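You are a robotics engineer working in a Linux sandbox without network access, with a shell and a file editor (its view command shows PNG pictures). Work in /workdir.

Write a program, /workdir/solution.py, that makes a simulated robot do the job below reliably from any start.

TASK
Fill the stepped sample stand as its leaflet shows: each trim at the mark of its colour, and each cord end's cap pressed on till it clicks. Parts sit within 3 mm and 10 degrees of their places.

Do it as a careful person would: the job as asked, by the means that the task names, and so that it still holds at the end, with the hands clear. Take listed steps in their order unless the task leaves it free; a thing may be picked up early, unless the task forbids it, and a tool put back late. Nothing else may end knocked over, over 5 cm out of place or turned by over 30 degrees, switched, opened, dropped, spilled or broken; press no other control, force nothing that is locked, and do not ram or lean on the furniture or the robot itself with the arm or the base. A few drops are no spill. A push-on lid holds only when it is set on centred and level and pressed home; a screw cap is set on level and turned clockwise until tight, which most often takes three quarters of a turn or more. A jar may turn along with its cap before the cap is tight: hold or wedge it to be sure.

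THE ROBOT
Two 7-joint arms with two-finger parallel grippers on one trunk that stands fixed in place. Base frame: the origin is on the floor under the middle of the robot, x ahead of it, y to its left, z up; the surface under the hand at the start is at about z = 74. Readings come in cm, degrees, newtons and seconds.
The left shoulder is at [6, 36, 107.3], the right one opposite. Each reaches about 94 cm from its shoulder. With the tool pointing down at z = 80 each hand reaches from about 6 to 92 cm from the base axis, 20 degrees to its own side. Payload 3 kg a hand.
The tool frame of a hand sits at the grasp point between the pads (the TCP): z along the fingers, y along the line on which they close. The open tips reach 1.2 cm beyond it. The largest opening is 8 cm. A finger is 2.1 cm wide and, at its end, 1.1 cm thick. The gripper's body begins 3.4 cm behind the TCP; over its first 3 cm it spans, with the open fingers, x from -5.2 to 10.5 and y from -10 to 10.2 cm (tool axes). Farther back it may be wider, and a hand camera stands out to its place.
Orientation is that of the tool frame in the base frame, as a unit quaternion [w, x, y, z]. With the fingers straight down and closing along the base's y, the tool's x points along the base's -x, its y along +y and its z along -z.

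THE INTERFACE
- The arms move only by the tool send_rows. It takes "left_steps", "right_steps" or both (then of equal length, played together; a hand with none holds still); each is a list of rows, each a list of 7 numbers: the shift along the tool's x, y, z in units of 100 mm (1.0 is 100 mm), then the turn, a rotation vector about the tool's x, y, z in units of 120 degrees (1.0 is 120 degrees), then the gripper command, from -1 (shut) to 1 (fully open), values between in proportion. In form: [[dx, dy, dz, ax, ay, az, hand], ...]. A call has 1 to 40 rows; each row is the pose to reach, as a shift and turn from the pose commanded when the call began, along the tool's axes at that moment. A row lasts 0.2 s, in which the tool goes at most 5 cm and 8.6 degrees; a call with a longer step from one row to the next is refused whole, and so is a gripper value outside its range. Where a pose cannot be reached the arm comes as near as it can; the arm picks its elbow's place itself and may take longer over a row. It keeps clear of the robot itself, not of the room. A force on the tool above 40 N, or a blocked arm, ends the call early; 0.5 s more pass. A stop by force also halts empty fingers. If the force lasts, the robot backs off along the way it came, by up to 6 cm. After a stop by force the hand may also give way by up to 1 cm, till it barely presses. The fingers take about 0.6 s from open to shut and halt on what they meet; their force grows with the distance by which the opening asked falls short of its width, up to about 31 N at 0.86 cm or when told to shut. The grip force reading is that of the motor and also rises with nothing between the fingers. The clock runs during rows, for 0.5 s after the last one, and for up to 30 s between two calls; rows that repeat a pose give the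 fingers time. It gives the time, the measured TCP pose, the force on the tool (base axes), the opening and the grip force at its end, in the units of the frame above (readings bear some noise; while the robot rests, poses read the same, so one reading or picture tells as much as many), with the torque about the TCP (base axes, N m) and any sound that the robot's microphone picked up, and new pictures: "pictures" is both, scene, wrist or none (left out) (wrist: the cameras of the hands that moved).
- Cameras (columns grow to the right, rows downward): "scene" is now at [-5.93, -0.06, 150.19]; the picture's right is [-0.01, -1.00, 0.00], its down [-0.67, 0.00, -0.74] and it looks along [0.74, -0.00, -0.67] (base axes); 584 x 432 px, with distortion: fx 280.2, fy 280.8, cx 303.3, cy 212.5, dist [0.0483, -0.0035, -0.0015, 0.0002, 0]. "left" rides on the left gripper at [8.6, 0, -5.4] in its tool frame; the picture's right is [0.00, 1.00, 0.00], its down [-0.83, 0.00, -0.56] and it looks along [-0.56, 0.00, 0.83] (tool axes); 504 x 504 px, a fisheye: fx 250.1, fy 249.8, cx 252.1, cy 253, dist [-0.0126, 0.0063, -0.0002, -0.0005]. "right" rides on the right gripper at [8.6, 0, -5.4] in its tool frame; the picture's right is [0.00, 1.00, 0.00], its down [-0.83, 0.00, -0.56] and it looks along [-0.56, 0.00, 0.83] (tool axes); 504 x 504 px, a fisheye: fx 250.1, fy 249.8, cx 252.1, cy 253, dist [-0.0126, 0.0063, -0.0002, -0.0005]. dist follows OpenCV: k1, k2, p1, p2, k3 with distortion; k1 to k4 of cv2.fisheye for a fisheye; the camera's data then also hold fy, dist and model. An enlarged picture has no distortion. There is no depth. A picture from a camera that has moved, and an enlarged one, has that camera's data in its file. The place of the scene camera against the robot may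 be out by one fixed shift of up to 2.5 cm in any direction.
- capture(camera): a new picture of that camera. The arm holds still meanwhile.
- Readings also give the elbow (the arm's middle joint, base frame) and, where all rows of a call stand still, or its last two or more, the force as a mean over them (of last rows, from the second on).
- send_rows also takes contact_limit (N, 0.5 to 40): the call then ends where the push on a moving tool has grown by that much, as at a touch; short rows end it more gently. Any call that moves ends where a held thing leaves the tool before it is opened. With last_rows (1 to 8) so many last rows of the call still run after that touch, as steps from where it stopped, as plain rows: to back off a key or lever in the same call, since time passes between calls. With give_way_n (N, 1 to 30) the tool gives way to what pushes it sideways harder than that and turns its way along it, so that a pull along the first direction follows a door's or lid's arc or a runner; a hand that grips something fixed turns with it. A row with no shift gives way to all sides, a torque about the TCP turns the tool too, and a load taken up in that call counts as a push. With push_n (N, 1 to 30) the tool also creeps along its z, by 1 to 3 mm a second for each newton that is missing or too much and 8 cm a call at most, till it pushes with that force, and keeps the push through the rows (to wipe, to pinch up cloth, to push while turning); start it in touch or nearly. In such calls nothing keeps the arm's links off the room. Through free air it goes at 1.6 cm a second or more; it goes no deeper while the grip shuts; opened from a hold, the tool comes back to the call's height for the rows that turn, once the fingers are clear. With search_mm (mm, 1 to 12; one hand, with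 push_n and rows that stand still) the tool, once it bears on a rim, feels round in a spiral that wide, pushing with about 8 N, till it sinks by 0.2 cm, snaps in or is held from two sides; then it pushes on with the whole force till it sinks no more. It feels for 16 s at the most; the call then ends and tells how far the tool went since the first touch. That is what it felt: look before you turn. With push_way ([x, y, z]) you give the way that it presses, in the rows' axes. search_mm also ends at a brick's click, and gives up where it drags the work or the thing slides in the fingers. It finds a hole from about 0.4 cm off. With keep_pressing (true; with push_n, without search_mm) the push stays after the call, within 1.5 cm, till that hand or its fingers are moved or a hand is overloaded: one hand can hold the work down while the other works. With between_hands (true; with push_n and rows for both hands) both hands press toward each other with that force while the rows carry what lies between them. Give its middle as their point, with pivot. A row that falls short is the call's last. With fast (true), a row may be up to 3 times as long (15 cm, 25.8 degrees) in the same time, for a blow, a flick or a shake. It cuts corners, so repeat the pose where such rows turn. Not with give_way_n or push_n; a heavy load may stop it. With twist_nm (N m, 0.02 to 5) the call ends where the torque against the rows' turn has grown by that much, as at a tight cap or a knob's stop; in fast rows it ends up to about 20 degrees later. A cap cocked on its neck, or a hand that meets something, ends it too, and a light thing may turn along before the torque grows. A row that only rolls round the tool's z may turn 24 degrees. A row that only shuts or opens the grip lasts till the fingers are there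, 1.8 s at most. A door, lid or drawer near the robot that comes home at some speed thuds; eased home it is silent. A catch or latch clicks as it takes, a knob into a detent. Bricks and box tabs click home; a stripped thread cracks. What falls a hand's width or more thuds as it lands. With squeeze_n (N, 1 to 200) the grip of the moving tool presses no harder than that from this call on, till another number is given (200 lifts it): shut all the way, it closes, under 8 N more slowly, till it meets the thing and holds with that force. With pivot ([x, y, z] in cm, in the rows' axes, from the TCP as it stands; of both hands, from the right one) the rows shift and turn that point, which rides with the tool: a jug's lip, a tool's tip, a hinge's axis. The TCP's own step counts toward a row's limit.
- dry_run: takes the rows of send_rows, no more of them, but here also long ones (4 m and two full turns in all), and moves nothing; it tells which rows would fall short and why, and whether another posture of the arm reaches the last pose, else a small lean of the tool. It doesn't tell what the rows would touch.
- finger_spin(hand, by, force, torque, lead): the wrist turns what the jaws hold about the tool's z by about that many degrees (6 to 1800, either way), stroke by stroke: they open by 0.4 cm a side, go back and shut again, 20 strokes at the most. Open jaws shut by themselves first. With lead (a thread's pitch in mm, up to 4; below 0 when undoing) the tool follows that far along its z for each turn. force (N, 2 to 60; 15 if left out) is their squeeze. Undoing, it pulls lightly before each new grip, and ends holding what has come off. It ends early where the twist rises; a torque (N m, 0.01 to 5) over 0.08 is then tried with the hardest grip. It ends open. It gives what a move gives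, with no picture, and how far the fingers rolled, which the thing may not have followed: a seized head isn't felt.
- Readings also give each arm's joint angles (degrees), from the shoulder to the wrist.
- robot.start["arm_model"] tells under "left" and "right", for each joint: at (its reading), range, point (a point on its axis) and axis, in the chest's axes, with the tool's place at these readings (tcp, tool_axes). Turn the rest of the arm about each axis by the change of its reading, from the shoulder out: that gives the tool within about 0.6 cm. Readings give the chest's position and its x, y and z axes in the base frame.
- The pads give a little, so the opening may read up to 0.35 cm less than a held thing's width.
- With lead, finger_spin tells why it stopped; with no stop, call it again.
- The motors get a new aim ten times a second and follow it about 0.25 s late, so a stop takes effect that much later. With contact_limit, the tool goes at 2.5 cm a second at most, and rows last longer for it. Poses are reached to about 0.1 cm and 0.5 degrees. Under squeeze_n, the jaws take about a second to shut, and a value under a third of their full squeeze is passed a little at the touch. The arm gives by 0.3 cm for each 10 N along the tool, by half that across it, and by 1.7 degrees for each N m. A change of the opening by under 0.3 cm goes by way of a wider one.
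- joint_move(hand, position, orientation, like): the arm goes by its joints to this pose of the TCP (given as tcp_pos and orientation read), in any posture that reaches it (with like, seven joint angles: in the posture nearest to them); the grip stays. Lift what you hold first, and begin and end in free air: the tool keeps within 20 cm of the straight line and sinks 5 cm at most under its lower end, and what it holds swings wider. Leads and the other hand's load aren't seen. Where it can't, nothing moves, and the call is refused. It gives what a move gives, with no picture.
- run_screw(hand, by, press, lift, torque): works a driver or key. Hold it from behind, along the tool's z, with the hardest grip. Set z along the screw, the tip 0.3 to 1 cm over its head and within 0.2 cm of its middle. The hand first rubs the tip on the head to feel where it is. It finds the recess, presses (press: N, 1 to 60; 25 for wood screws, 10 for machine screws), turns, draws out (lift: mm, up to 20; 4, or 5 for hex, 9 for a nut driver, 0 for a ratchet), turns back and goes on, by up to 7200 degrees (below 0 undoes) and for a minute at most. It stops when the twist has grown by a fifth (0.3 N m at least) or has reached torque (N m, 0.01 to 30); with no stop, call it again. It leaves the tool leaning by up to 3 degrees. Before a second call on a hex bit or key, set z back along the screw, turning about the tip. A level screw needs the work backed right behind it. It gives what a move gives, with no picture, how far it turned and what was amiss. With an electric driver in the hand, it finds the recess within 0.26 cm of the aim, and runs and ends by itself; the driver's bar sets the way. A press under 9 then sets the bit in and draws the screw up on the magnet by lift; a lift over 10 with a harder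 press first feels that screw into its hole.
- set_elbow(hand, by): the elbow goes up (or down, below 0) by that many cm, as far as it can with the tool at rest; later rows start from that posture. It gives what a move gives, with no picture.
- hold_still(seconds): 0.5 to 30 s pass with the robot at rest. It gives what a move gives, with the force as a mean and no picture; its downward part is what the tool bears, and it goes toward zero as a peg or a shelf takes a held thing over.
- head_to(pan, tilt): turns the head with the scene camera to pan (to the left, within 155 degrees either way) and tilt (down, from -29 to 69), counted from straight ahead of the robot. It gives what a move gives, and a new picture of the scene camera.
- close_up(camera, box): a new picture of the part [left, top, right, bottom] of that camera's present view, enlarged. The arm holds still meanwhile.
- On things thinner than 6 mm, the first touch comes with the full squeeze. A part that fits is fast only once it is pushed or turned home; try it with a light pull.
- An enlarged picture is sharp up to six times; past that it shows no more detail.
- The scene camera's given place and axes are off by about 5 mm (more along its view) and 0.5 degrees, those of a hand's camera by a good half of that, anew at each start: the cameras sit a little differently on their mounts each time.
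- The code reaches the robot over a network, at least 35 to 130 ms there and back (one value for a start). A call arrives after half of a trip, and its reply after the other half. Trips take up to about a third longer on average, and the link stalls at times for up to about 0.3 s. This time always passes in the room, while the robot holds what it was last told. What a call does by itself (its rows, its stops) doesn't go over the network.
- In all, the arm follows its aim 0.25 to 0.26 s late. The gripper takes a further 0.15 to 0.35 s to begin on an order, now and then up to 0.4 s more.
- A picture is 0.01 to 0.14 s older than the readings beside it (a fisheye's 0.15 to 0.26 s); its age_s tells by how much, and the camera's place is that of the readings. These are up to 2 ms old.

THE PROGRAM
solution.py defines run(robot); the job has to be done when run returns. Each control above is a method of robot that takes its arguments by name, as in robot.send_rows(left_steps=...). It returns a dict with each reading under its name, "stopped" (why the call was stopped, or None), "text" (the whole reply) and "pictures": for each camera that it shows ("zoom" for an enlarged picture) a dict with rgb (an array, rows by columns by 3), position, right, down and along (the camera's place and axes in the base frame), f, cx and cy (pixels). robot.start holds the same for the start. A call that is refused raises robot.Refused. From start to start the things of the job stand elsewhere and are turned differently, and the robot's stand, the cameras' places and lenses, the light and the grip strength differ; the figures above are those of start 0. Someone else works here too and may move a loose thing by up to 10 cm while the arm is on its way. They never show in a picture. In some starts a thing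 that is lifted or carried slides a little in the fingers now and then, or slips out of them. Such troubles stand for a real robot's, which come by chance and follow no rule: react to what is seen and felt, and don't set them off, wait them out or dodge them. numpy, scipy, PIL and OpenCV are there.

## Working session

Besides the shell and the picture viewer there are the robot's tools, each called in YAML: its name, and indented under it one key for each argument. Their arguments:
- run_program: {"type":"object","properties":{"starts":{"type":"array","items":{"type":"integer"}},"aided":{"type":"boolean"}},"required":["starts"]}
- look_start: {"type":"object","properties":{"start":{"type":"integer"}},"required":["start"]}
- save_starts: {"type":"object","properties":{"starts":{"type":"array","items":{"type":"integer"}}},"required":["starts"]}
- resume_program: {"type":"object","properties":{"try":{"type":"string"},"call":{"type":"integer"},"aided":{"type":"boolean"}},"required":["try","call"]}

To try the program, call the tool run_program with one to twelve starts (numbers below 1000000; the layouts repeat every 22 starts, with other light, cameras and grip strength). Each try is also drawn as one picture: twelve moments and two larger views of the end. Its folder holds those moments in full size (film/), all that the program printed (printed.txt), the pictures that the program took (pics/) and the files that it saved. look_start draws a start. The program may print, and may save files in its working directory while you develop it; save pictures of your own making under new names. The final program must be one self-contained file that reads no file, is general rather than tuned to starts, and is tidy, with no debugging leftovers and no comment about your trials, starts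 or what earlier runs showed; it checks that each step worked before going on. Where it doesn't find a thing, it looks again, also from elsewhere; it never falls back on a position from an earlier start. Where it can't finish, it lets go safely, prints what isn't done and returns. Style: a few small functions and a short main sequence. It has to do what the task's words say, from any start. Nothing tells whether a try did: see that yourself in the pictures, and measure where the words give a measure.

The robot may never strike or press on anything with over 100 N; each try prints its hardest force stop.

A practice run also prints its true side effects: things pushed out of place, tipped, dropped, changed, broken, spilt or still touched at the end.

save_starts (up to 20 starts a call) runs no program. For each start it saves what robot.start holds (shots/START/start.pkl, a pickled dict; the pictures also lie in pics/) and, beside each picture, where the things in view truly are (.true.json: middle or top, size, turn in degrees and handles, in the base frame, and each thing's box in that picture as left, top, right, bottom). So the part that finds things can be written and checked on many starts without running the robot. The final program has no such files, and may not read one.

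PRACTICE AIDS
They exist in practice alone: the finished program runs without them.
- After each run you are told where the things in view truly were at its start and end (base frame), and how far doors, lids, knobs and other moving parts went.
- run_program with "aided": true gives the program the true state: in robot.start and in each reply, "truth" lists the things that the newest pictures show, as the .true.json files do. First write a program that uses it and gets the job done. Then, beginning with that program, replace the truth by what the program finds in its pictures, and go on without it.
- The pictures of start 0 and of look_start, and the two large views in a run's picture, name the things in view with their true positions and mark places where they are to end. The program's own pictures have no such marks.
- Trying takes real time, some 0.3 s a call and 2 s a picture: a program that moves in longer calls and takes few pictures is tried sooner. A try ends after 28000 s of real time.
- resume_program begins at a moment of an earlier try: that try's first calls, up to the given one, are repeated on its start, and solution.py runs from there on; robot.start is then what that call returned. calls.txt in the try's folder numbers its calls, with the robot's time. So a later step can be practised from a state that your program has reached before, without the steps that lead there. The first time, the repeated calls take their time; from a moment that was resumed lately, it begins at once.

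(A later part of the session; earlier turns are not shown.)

run_program:
  starts: [56,57,58,59,60,61,62,63,66,67,68,69]

```text
start 56: the program ran to its end; ended at 743 s after 517 calls; force stops 0; side effects: none; picture: runs/037_start56/film.png
truly, at the start (base frame, cm): d-ring middle [68.6, 30.3, 76.2], turned -95.0 degrees; d-ring middle [79.7, 36.9, 76.3], turned -95.0 degrees; d-ring middle [84.1, 28.8, 76.4], turned -95.0 degrees; d-ring middle [69.3, 37.8, 76.6], turned -95.0 degrees; strap slider middle [79.0, 29.3, 76.3], turned -95.0 degrees; strap slider middle [74.5, 37.4, 76.3], turned -95.0 degrees; strap slider middle [84.8, 36.4, 76.3], turned -95.0 degrees; cord end bell middle [84.4, -32.6, 76.2], turned -85.0 degrees; cord end bell middle [83.5, -22.3, 76.2], turned -85.0 degrees; cord end bell middle [84.0, -27.4, 76.2], turned -85.0 degrees; cord bead middle [71.3, -16.6, 75.1], turned -104.0 degrees; cord bead middle [69.6, -2.3, 75.1], turned -70.0 degrees; cord bead middle [66.4, 8.0, 75.1], turned -63.0 degrees; cord end cap middle [77.6, -27.9, 75.8], turned -85.0 degrees; cord end cap middle [78.0, -33.1, 75.8], turned -85.0 degrees; cord end cap middle [77.2, -22.8, 75.8], turned -85.0 degrees
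truly, at the end (base frame, cm): d-ring middle [88.7, 12.7, 80.1], turned -91.0 degrees; d-ring middle [88.7, 6.4, 80.2], turned -90.0 degrees; d-ring middle [88.7, -0.6, 80.3], turned -90.0 degrees; d-ring middle [88.7, -8.3, 80.5], turned -90.0 degrees; strap slider middle [83.2, 10.7, 78.6], turned -90.0 degrees; strap slider middle [83.2, 2.4, 78.6], turned -90.0 degrees; strap slider middle [83.2, -6.7, 78.6], turned -90.0 degrees; cord end bell middle [77.3, 14.0, 76.9], turned -48.0 degrees; cord end bell middle [77.3, 9.2, 76.9], turned -85.0 degrees; cord end bell middle [77.3, 4.4, 76.9], turned -115.0 degrees; cord bead middle [77.3, -0.8, 76.7], turned -82.0 degrees; cord bead middle [77.3, -5.7, 76.7], turned -79.0 degrees; cord bead middle [77.3, -10.4, 76.7], turned -64.0 degrees; cord end cap middle [77.3, 14.0, 78.6], turned -79.0 degrees; cord end cap middle [77.3, 9.2, 78.6], turned -87.0 degrees; cord end cap middle [77.3, 4.4, 78.6], turned -86.0 degrees

start 57: the program ran to its end; ended at 771 s after 540 calls; force stops 0; side effects: none; picture: runs/037_start57/film.png
truly, at the start (base frame, cm): d-ring middle [71.4, 32.7, 76.2], turned -108.0 degrees; d-ring middle [83.6, 36.8, 76.3], turned -108.0 degrees; d-ring middle [86.3, 28.0, 76.4], turned -108.0 degrees; d-ring middle [73.7, 39.9, 76.6], turned -108.0 degrees; strap slider middle [81.4, 29.5, 76.3], turned -108.0 degrees; strap slider middle [78.7, 38.3, 76.3], turned -108.0 degrees; strap slider middle [88.6, 35.2, 76.3], turned -108.0 degrees; cord end bell middle [79.3, -33.1, 76.2], turned -98.0 degrees; cord end bell middle [80.8, -22.8, 76.2], turned -98.0 degrees; cord end bell middle [80.1, -27.9, 76.2], turned -98.0 degrees; cord bead middle [62.5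, -2.1, 75.1], turned -118.0 degrees; cord bead middle [65.0, 9.2, 75.1], turned -91.0 degrees; cord bead middle [64.8, 2.7, 75.1], turned -83.0 degrees; cord end cap middle [73.8, -27.0, 75.8], turned -98.0 degrees; cord end cap middle [73.0, -32.1, 75.8], turned -98.0 degrees; cord end cap middle [74.5, -21.9, 75.8], turned -98.0 degrees
truly, at the end (base frame, cm): d-ring middle [88.7, 12.8, 80.1], turned -90.0 degrees; d-ring middle [88.7, 6.4, 80.2], turned -90.0 degrees; d-ring middle [88.7, -0.7, 80.3], turned -90.0 degrees; d-ring middle [88.7, -8.3, 80.5], turned -90.0 degrees; strap slider middle [83.2, 10.8, 78.6], turned -90.0 degrees; strap slider middle [83.2, 2.4, 78.6], turned -90.0 degrees; strap slider middle [83.2, -6.7, 78.6], turned -90.0 degrees; cord end bell middle [77.3, 14.0, 76.9], turned -91.0 degrees; cord end bell middle [77.3, 9.2, 76.9], turned -60.0 degrees; cord end bell middle [77.3, 4.4, 76.9], turned -98.0 degrees; cord bead middle [77.3, -0.9, 76.7], turned -103.0 degrees; cord bead middle [77.3, -5.6, 76.7], turned -69.0 degrees; cord bead middle [77.3, -10.5, 76.7], turned -81.0 degrees; cord end cap middle [77.3, 14.0, 78.6], turned -75.0 degrees; cord end cap middle [77.3, 9.2, 78.6], turned -97.0 degrees; cord end cap middle [77.3, 4.4, 78.6], turned -97.0 degrees

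start 58: the program ran to its end; ended at 761 s after 525 calls; force stops 0; side effects: none; picture: runs/037_start58/film.png
truly, at the start (base frame, cm): d-ring middle [70.1, 26.7, 76.2], turned -91.0 degrees; d-ring middle [80.6, 34.2, 76.3], turned -91.0 degrees; d-ring middle [85.7, 26.5, 76.4], turned -91.0 degrees; d-ring middle [70.2, 34.3, 76.6], turned -91.0 degrees; strap slider middle [80.5, 26.6, 76.3], turned -91.0 degrees; strap slider middle [75.4, 34.3, 76.3], turned -91.0 degrees; strap slider middle [85.8, 34.1, 76.3], turned -91.0 degrees; cord end bell middle [71.9, -28.3, 76.2], turned -76.0 degrees; cord end bell middle [69.4, -18.2, 76.2], turned -76.0 degrees; cord end bell middle [70.6, -23.3, 76.2], turned -76.0 degrees; cord bead middle [65.8, -11.1, 75.1], turned -100.0 degrees; cord bead middle [64.1, 10.6, 75.1], turned -63.0 degrees; cord bead middle [66.3, -2.6, 75.1], turned -122.0 degrees; cord end cap middle [64.4, -24.8, 75.8], turned -76.0 degrees; cord end cap middle [65.7, -29.9, 75.8], turned -76.0 degrees; cord end cap middle [63.2, -19.8, 75.8], turned -76.0 degrees
truly, at the end (base frame, cm): d-ring middle [88.7, 12.8, 80.1], turned -91.0 degrees; d-ring middle [88.7, 6.4, 80.2], turned -90.0 degrees; d-ring middle [88.7, -0.6, 80.3], turned -90.0 degrees; d-ring middle [88.7, -8.2, 80.5], turned -90.0 degrees; strap slider middle [83.2, 10.8, 78.6], turned -91.0 degrees; strap slider middle [83.2, 2.3, 78.6], turned -90.0 degrees; strap slider middle [83.2, -6.6, 78.6], turned -90.0 degrees; cord end bell middle [77.3, 14.0, 76.9], turned -46.0 degrees; cord end bell middle [77.3, 9.2, 76.9], turned -76.0 degrees; cord end bell middle [77.2, 4.4, 76.9], turned -105.0 degrees; cord bead middle [77.2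, -0.8, 76.7], turned -78.0 degrees; cord bead middle [77.3, -5.7, 76.7], turned -64.0 degrees; cord bead middle [77.3, -10.4, 76.7], turned -107.0 degrees; cord end cap middle [77.3, 14.0, 78.6], turned -61.0 degrees; cord end cap middle [77.3, 9.2, 78.6], turned -76.0 degrees; cord end cap middle [77.2, 4.4, 78.6], turned -76.0 degrees

start 59: the program ran to its end; ended at 689 s after 497 calls; force stops 0; side effects: none; picture: runs/037_start59/film.png
truly, at the start (base frame, cm): d-ring middle [65.0, 24.8, 76.2], turned -69.0 degrees; d-ring middle [72.1, 35.6, 76.3], turned -69.0 degrees; d-ring middle [79.6, 30.3, 76.4], turned -69.0 degrees; d-ring middle [62.3, 31.9, 76.6], turned -69.0 degrees; strap slider middle [74.8, 28.5, 76.3], turned -69.0 degrees; strap slider middle [67.2, 33.8, 76.3], turned -69.0 degrees; strap slider middle [77.0, 37.4, 76.3], turned -69.0 degrees; cord end bell middle [79.2, -32.9, 76.2], turned -99.0 degrees; cord end bell middle [80.9, -22.6, 76.2], turned -99.0 degrees; cord end bell middle [80.0, -27.7, 76.2], turned -99.0 degrees; cord bead middle [77.1, -16.0, 75.1], turned -96.0 degrees; cord bead middle [66.3, 10.2, 75.1], turned -68.0 degrees; cord bead middle [64.8, 1.3, 75.1], turned -95.0 degrees; cord end cap middle [73.7, -26.7, 75.8], turned -99.0 degrees; cord end cap middle [72.8, -31.8, 75.8], turned -99.0 degrees; cord end cap middle [74.5, -21.6, 75.8], turned -99.0 degrees
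truly, at the end (base frame, cm): d-ring middle [88.7, 12.7, 80.1], turned -89.0 degrees; d-ring middle [88.7, 6.4, 80.2], turned -90.0 degrees; d-ring middle [88.7, -0.6, 80.3], turned -90.0 degrees; d-ring middle [88.7, -8.3, 80.5], turned -90.0 degrees; strap slider middle [83.2, 10.7, 78.6], turned -90.0 degrees; strap slider middle [83.2, 2.3, 78.6], turned -90.0 degrees; strap slider middle [83.2, -6.7, 78.6], turned -90.0 degrees; cord end bell middle [77.3, 13.9, 76.9], turned -84.0 degrees; cord end bell middle [77.3, 9.1, 76.9], turned -62.0 degrees; cord end bell middle [77.3, 4.4, 76.9], turned -92.0 degrees; cord bead middle [77.3, -0.8, 76.7], turned -104.0 degrees; cord bead middle [77.3, -5.6, 76.7], turned -79.0 degrees; cord bead middle [77.3, -10.5, 76.7], turned -95.0 degrees; cord end cap middle [77.3, 13.9, 78.6], turned -99.0 degrees; cord end cap middle [77.3, 9.1, 78.6], turned -99.0 degrees; cord end cap middle [77.3, 4.4, 78.6], turned -90.0 degrees

start 60: the program ran to its end; ended at 754 s after 545 calls; force stops 0; side effects: none; picture: runs/037_start60/film.png
truly, at the start (base frame, cm): d-ring middle [65.2, 25.0, 76.2], turned -91.0 degrees; d-ring middle [75.8, 32.4, 76.3], turned -91.0 degrees; d-ring middle [80.8, 24.6, 76.4], turned -91.0 degrees; d-ring middle [65.4, 32.6, 76.6], turned -91.0 degrees; strap slider middle [75.6, 24.8, 76.3], turned -91.0 degrees; strap slider middle [70.6, 32.5, 76.3], turned -91.0 degrees; strap slider middle [81.0, 32.2, 76.3], turned -91.0 degrees; cord end bell middle [72.6, -29.7, 76.2], turned -94.0 degrees; cord end bell middle [73.3, -19.4, 76.2], turned -94.0 degrees; cord end bell middle [73.0, -24.6, 76.2], turned -94.0 degrees; cord bead middle [68.4, -8.6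, 75.1], turned -76.0 degrees; cord bead middle [66.2, 10.5, 75.1], turned -98.0 degrees; cord bead middle [65.8, 2.2, 75.1], turned -69.0 degrees; cord end cap middle [66.6, -24.1, 75.8], turned -94.0 degrees; cord end cap middle [66.2, -29.3, 75.8], turned -94.0 degrees; cord end cap middle [67.0, -18.9, 75.8], turned -94.0 degrees
truly, at the end (base frame, cm): d-ring middle [88.7, 12.7, 80.1], turned -91.0 degrees; d-ring middle [88.7, 6.4, 80.2], turned -90.0 degrees; d-ring middle [88.7, -0.6, 80.3], turned -90.0 degrees; d-ring middle [88.7, -8.2, 80.5], turned -90.0 degrees; strap slider middle [83.2, 10.8, 78.6], turned -91.0 degrees; strap slider middle [83.2, 2.4, 78.6], turned -90.0 degrees; strap slider middle [83.2, -6.6, 78.6], turned -90.0 degrees; cord end bell middle [77.3, 13.9, 76.9], turned -87.0 degrees; cord end bell middle [77.3, 9.2, 76.9], turned -57.0 degrees; cord end bell middle [77.3, 4.4, 76.9], turned -95.0 degrees; cord bead middle [77.3, -0.8, 76.7], turned -53.0 degrees; cord bead middle [77.3, -5.7, 76.7], turned -106.0 degrees; cord bead middle [77.3, -10.4, 76.7], turned -70.0 degrees; cord end cap middle [77.3, 13.9, 78.6], turned -68.0 degrees; cord end cap middle [77.3, 9.2, 78.6], turned -95.0 degrees; cord end cap middle [77.3, 4.4, 78.6], turned -92.0 degrees
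green D-ring: stopped in row 16 (left hand): the held thing left the tool; the commanded pose is now the measured one

start 61: the program ran to its end; ended at 815 s after 554 calls; force stops 0; side effects: none; picture: runs/037_start61/film.png
truly, at the start (base frame, cm): d-ring middle [64.8, 26.6, 76.2], turned -81.0 degrees; d-ring middle [73.8, 35.8, 76.3], turned -81.0 degrees; d-ring middle [80.2, 29.1, 76.4], turned -81.0 degrees; d-ring middle [63.6, 34.1, 76.6], turned -81.0 degrees; strap slider middle [75.0, 28.3, 76.3], turned -81.0 degrees; strap slider middle [68.7, 34.9, 76.3], turned -81.0 degrees; strap slider middle [79.0, 36.6, 76.3], turned -81.0 degrees; cord end bell middle [85.0, -30.7, 76.2], turned -81.0 degrees; cord end bell middle [83.4, -20.4, 76.2], turned -81.0 degrees; cord end bell middle [84.2, -25.6, 76.2], turned -81.0 degrees; cord bead middle [64.8, -2.8, 75.1], turned -119.0 degrees; cord bead middle [69.4, 8.7, 75.1], turned -102.0 degrees; cord bead middle [68.4, 3.8, 75.1], turned -103.0 degrees; cord end cap middle [77.9, -26.6, 75.8], turned -81.0 degrees; cord end cap middle [78.7, -31.7, 75.8], turned -81.0 degrees; cord end cap middle [77.0, -21.5, 75.8], turned -81.0 degrees
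truly, at the end (base frame, cm): d-ring middle [88.7, 12.8, 80.1], turned -91.0 degrees; d-ring middle [88.7, 6.4, 80.2], turned -90.0 degrees; d-ring middle [88.7, -0.6, 80.3], turned -90.0 degrees; d-ring middle [88.7, -8.2, 80.5], turned -90.0 degrees; strap slider middle [83.2, 10.8, 78.6], turned -90.0 degrees; strap slider middle [83.2, 2.4, 78.6], turned -90.0 degrees; strap slider middle [83.2, -6.6, 78.6], turned -90.0 degrees; cord end bell middle [77.3, 14.1, 76.9], turned -48.0 degrees; cord end bell middle [77.3, 9.2, 76.9], turned -81.0 degrees; cord end bell middle [77.4, 4.4, 76.9], turned -110.0 degrees; cord bead middle [77.2, -0.8, 76.7], turned -104.0 degrees; cord bead middle [77.3, -5.6, 76.7], turned -80.0 degrees; cord bead middle [77.3, -10.4, 76.7], turned -106.0 degrees; cord end cap middle [77.3, 14.1, 78.6], turned -67.0 degrees; cord end cap middle [77.3, 9.2, 78.6], turned -85.0 degrees; cord end cap middle [77.4, 4.4, 78.6], turned -81.0 degrees
blue cap: it is no longer where it was

start 62: the program ran to its end; ended at 753 s after 514 calls; force stops 0; side effects: none; picture: runs/037_start62/film.png
truly, at the start (base frame, cm): d-ring middle [65.8, 24.1, 76.2], turned -81.0 degrees; d-ring middle [74.9, 33.2, 76.3], turned -81.0 degrees; d-ring middle [81.2, 26.4, 76.4], turned -81.0 degrees; d-ring middle [64.6, 31.6, 76.6], turned -81.0 degrees; strap slider middle [76.1, 25.7, 76.3], turned -81.0 degrees; strap slider middle [69.8, 32.4, 76.3], turned -81.0 degrees; strap slider middle [80.1, 34.0, 76.3], turned -81.0 degrees; cord end bell middle [82.9, -31.6, 76.2], turned -66.0 degrees; cord end bell middle [78.6, -22.1, 76.2], turned -66.0 degrees; cord end bell middle [80.8, -26.8, 76.2], turned -66.0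 degrees; cord bead middle [68.6, -5.1, 75.1], turned -51.0 degrees; cord bead middle [64.4, 7.5, 75.1], turned -54.0 degrees; cord bead middle [69.2, 2.5, 75.1], turned -106.0 degrees; cord end cap middle [75.0, -29.5, 75.8], turned -66.0 degrees; cord end cap middle [77.1, -34.2, 75.8], turned -66.0 degrees; cord end cap middle [72.8, -24.8, 75.8], turned -66.0 degrees
truly, at the end (base frame, cm): d-ring middle [88.7, 12.7, 80.1], turned -91.0 degrees; d-ring middle [88.7, 6.4, 80.2], turned -90.0 degrees; d-ring middle [88.7, -0.6, 80.3], turned -90.0 degrees; d-ring middle [88.7, -8.3, 80.5], turned -90.0 degrees; strap slider middle [83.2, 10.8, 78.6], turned -91.0 degrees; strap slider middle [83.2, 2.4, 78.6], turned -90.0 degrees; strap slider middle [83.2, -6.6, 78.6], turned -90.0 degrees; cord end bell middle [77.3, 14.0, 76.9], turned -28.0 degrees; cord end bell middle [77.3, 9.2, 76.9], turned -65.0 degrees; cord end bell middle [77.3, 4.4, 76.9], turned -50.0 degrees; cord bead middle [77.3, -0.8, 76.7], turned -29.0 degrees; cord bead middle [77.3, -5.7, 76.7], turned -53.0 degrees; cord bead middle [77.3, -10.4, 76.7], turned -91.0 degrees; cord end cap middle [77.3, 14.0, 78.6], turned -57.0 degrees; cord end cap middle [77.3, 9.2, 78.6], turned -65.0 degrees; cord end cap middle [77.3, 4.4, 78.6], turned -64.0 degrees

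start 63: the program ran to its end; ended at 722 s after 516 calls; force stops 0; side effects: none; picture: runs/037_start63/film.png
truly, at the start (base frame, cm): d-ring middle [68.6, 30.9, 76.2], turned -113.0 degrees; d-ring middle [81.2, 33.7, 76.3], turned -113.0 degrees; d-ring middle [82.9, 24.7, 76.4], turned -113.0 degrees; d-ring middle [71.6, 37.8, 76.6], turned -113.0 degrees; strap slider middle [78.2, 26.7, 76.3], turned -113.0 degrees; strap slider middle [76.4, 35.8, 76.3], turned -113.0 degrees; strap slider middle [85.9, 31.6, 76.3], turned -113.0 degrees; cord end bell middle [81.0, -33.8, 76.2], turned -99.0 degrees; cord end bell middle [82.6, -23.6, 76.2], turned -99.0 degrees; cord end bell middle [81.8, -28.7, 76.2], turned -99.0 degrees; cord bead middle [69.4, -9.5, 75.1], turned -75.0 degrees; cord bead middle [65.4, -4.1, 75.1], turned -75.0 degrees; cord bead middle [67.7, 5.7, 75.1], turned -52.0 degrees; cord end cap middle [75.4, -27.7, 75.8], turned -99.0 degrees; cord end cap middle [74.7, -32.9, 75.8], turned -99.0 degrees; cord end cap middle [76.2, -22.6, 75.8], turned -99.0 degrees
truly, at the end (base frame, cm): d-ring middle [88.7, 12.7, 80.1], turned -90.0 degrees; d-ring middle [88.7, 6.4, 80.2], turned -90.0 degrees; d-ring middle [88.7, -0.7, 80.3], turned -90.0 degrees; d-ring middle [88.7, -8.2, 80.5], turned -90.0 degrees; strap slider middle [83.2, 10.7, 78.6], turned -90.0 degrees; strap slider middle [83.2, 2.4, 78.6], turned -90.0 degrees; strap slider middle [83.2, -6.7, 78.6], turned -90.0 degrees; cord end bell middle [77.3, 13.9, 76.9], turned -89.0 degrees; cord end bell middle [77.3, 9.2, 76.9], turned -59.0 degrees; cord end bell middle [77.3, 4.3, 76.9], turned -99.0 degrees; cord bead middle [77.4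, -0.9, 76.7], turned -53.0 degrees; cord bead middle [77.3, -5.7, 76.7], turned -77.0 degrees; cord bead middle [77.3, -10.4, 76.7], turned -28.0 degrees; cord end cap middle [77.3, 13.9, 78.6], turned -96.0 degrees; cord end cap middle [77.3, 9.2, 78.6], turned -94.0 degrees; cord end cap middle [77.3, 4.3, 78.6], turned -97.0 degrees

start 66: the program ran to its end; ended at 717 s after 515 calls; force stops 0; side effects: none; picture: runs/037_start66/film.png
truly, at the start (base frame, cm): d-ring middle [67.8, 25.6, 76.2], turned -69.0 degrees; d-ring middle [74.8, 36.5, 76.3], turned -69.0 degrees; d-ring middle [82.4, 31.3, 76.4], turned -69.0 degrees; d-ring middle [65.1, 32.7, 76.6], turned -69.0 degrees; strap slider middle [77.5, 29.4, 76.3], turned -69.0 degrees; strap slider middle [69.9, 34.6, 76.3], turned -69.0 degrees; strap slider middle [79.6, 38.4, 76.3], turned -69.0 degrees; cord end bell middle [80.9, -34.7, 76.2], turned -106.0 degrees; cord end bell middle [83.7, -24.7, 76.2], turned -106.0 degrees; cord end bell middle [82.3, -29.7, 76.2], turned -106.0 degrees; cord bead middle [67.4, -11.2, 75.1], turned -85.0 degrees; cord bead middle [67.9, -3.4, 75.1], turned -69.0 degrees; cord bead middle [64.3, 1.5, 75.1], turned -128.0 degrees; cord end cap middle [76.1, -27.9, 75.8], turned -106.0 degrees; cord end cap middle [74.7, -32.9, 75.8], turned -106.0 degrees; cord end cap middle [77.6, -22.9, 75.8], turned -106.0 degrees
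truly, at the end (base frame, cm): d-ring middle [88.7, 12.8, 80.1], turned -90.0 degrees; d-ring middle [88.7, 6.4, 80.2], turned -90.0 degrees; d-ring middle [88.7, -0.6, 80.3], turned -90.0 degrees; d-ring middle [88.7, -8.3, 80.5], turned -90.0 degrees; strap slider middle [83.2, 10.7, 78.6], turned -90.0 degrees; strap slider middle [83.2, 2.4, 78.6], turned -90.0 degrees; strap slider middle [83.2, -6.6, 78.6], turned -90.0 degrees; cord end bell middle [77.3, 13.9, 76.9], turned -91.0 degrees; cord end bell middle [77.3, 9.2, 76.9], turned -68.0 degrees; cord end bell middle [77.3, 4.4, 76.9], turned -98.0 degrees; cord bead middle [77.3, -0.9, 76.7], turned -70.0 degrees; cord bead middle [77.4, -5.7, 76.7], turned -47.0 degrees; cord bead middle [77.3, -10.4, 76.7], turned -129.0 degrees; cord end cap middle [77.3, 13.9, 78.6], turned -106.0 degrees; cord end cap middle [77.3, 9.2, 78.6], turned -106.0 degrees; cord end cap middle [77.3, 4.4, 78.6], turned -106.0 degrees

start 67: the program ran to its end; ended at 736 s after 522 calls; force stops 0; side effects: none; picture: runs/037_start67/film.png
truly, at the start (base frame, cm): d-ring middle [67.9, 31.9, 76.2], turned -103.0 degrees; d-ring middle [79.8, 36.9, 76.3], turned -103.0 degrees; d-ring middle [83.1, 28.3, 76.4], turned -103.0 degrees; d-ring middle [69.7, 39.3, 76.6], turned -103.0 degrees; strap slider middle [78.1, 29.5, 76.3], turned -103.0 degrees; strap slider middle [74.8, 38.1, 76.3], turned -103.0 degrees; strap slider middle [84.9, 35.7, 76.3], turned -103.0 degrees; cord end bell middle [77.6, -31.5, 76.2], turned -83.0 degrees; cord end bell middle [76.3, -21.2, 76.2], turned -83.0 degrees; cord end bell middle [76.9, -26.4, 76.2], turned -83.0 degrees; cord bead middle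 [62.3, 5.5, 75.1], turned -104.0 degrees; cord bead middle [65.0, 12.2, 75.1], turned -71.0 degrees; cord bead middle [66.9, -4.5, 75.1], turned -93.0 degrees; cord end cap middle [70.6, -27.2, 75.8], turned -83.0 degrees; cord end cap middle [71.2, -32.3, 75.8], turned -83.0 degrees; cord end cap middle [69.9, -22.0, 75.8], turned -83.0 degrees
truly, at the end (base frame, cm): d-ring middle [88.7, 12.7, 80.1], turned -90.0 degrees; d-ring middle [88.7, 6.4, 80.2], turned -90.0 degrees; d-ring middle [88.7, -0.7, 80.3], turned -90.0 degrees; d-ring middle [88.7, -8.2, 80.5], turned -90.0 degrees; strap slider middle [83.2, 10.7, 78.6], turned -90.0 degrees; strap slider middle [83.2, 2.4, 78.6], turned -90.0 degrees; strap slider middle [83.2, -6.6, 78.6], turned -90.0 degrees; cord end bell middle [77.3, 14.0, 76.9], turned -45.0 degrees; cord end bell middle [77.3, 9.2, 76.9], turned -83.0 degrees; cord end bell middle [77.3, 4.4, 76.9], turned -114.0 degrees; cord bead middle [77.3, -0.8, 76.7], turned -90.0 degrees; cord bead middle [77.3, -5.6, 76.7], turned -57.0 degrees; cord bead middle [77.3, -10.5, 76.7], turned -79.0 degrees; cord end cap middle [77.3, 14.0, 78.6], turned -70.0 degrees; cord end cap middle [77.3, 9.2, 78.6], turned -85.0 degrees; cord end cap middle [77.3, 4.4, 78.6], turned -84.0 degrees

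start 68: the program ran to its end; ended at 711 s after 502 calls; force stops 0; side effects: none; picture: runs/037_start68/film.png
truly, at the start (base frame, cm): d-ring middle [60.2, 24.5, 76.2], turned -87.0 degrees; d-ring middle [70.2, 32.7, 76.3], turned -87.0 degrees; d-ring middle [75.8, 25.3, 76.4], turned -87.0 degrees; d-ring middle [59.9, 32.1, 76.6], turned -87.0 degrees; strap slider middle [70.6, 25.1, 76.3], turned -87.0 degrees; strap slider middle [65.1, 32.4, 76.3], turned -87.0 degrees; strap slider middle [75.4, 32.9, 76.3], turned -87.0 degrees; cord end bell middle [71.2, -30.5, 76.2], turned -108.0 degrees; cord end bell middle [74.4, -20.6, 76.2], turned -108.0 degrees; cord end bell middle [72.8, -25.5, 76.2], turned -108.0 degrees; cord bead middle [62.2, -4.5, 75.1], turned -110.0 degrees; cord bead middle [65.3, 14.0, 75.1], turned -68.0 degrees; cord bead middle [65.0, 7.2, 75.1], turned -126.0 degrees; cord end cap middle [66.7, -23.6, 75.8], turned -108.0 degrees; cord end cap middle [65.1, -28.6, 75.8], turned -108.0 degrees; cord end cap middle [68.3, -18.7, 75.8], turned -108.0 degrees
truly, at the end (base frame, cm): d-ring middle [88.7, 12.8, 80.1], turned -91.0 degrees; d-ring middle [88.7, 6.4, 80.2], turned -90.0 degrees; d-ring middle [88.7, -0.6, 80.3], turned -90.0 degrees; d-ring middle [88.7, -8.2, 80.5], turned -90.0 degrees; strap slider middle [83.2, 10.9, 78.6], turned -90.0 degrees; strap slider middle [83.2, 2.4, 78.6], turned -90.0 degrees; strap slider middle [83.2, -6.6, 78.6], turned -90.0 degrees; cord end bell middle [77.3, 14.0, 76.9], turned -93.0 degrees; cord end bell middle [77.3, 9.2, 76.9], turned -71.0 degrees; cord end bell middle [77.3, 4.4, 76.9], turned -110.0 degrees; cord bead middle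 [77.3, -0.8, 76.7], turned -95.0 degrees; cord bead middle [77.3, -5.6, 76.7], turned -46.0 degrees; cord bead middle [77.3, -10.4, 76.7], turned -129.0 degrees; cord end cap middle [77.3, 14.0, 78.6], turned -108.0 degrees; cord end cap middle [77.3, 9.2, 78.6], turned -108.0 degrees; cord end cap middle [77.3, 4.4, 78.6], turned -111.0 degrees

start 69: the program ran to its end; ended at 761 s after 546 calls; force stops 0; side effects: none; picture: runs/037_start69/film.png
truly, at the start (base frame, cm): d-ring middle [69.3, 34.7, 76.2], turned -120.0 degrees; d-ring middle [82.1, 36.0, 76.3], turned -120.0 degrees; d-ring middle [82.7, 26.8, 76.4], turned -120.0 degrees; d-ring middle [73.1, 41.3, 76.6], turned -120.0 degrees; strap slider middle [78.3, 29.4, 76.3], turned -120.0 degrees; strap slider middle [77.6, 38.6, 76.3], turned -120.0 degrees; strap slider middle [86.6, 33.4, 76.3], turned -120.0 degrees; cord end bell middle [82.2, -36.1, 76.2], turned -113.0 degrees; cord end bell middle [86.3, -26.6, 76.2], turned -113.0 degrees; cord end bell middle [84.3, -31.4, 76.2], turned -113.0 degrees; cord bead middle [65.4, -5.4, 75.1], turned -78.0 degrees; cord bead middle [67.3, 15.7, 75.1], turned -115.0 degrees; cord bead middle [66.1, -0.8, 75.1], turned -65.0 degrees; cord end cap middle [78.4, -28.8, 75.8], turned -113.0 degrees; cord end cap middle [76.3, -33.6, 75.8], turned -113.0 degrees; cord end cap middle [80.4, -24.1, 75.8], turned -113.0 degrees
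truly, at the end (base frame, cm): d-ring middle [88.7, 12.8, 80.1], turned -90.0 degrees; d-ring middle [88.7, 6.3, 80.2], turned -90.0 degrees; d-ring middle [88.7, -0.6, 80.3], turned -90.0 degrees; d-ring middle [88.7, -8.3, 80.5], turned -90.0 degrees; strap slider middle [83.2, 10.8, 78.6], turned -90.0 degrees; strap slider middle [83.2, 2.4, 78.6], turned -90.0 degrees; strap slider middle [83.2, -6.6, 78.6], turned -90.0 degrees; cord end bell middle [77.3, 13.9, 76.9], turned -105.0 degrees; cord end bell middle [77.3, 9.2, 76.9], turned -77.0 degrees; cord end bell middle [77.3, 4.4, 76.9], turned -114.0 degrees; cord bead middle [77.3, -0.9, 76.7], turned -86.0 degrees; cord bead middle [77.3, -5.6, 76.7], turned -87.0 degrees; cord bead middle [77.3, -10.5, 76.7], turned -69.0 degrees; cord end cap middle [77.3, 13.9, 78.6], turned -116.0 degrees; cord end cap middle [77.3, 9.2, 78.6], turned -116.0 degrees; cord end cap middle [77.3, 4.4, 78.6], turned -117.0 degrees
orange bead: it is no longer where it was
```

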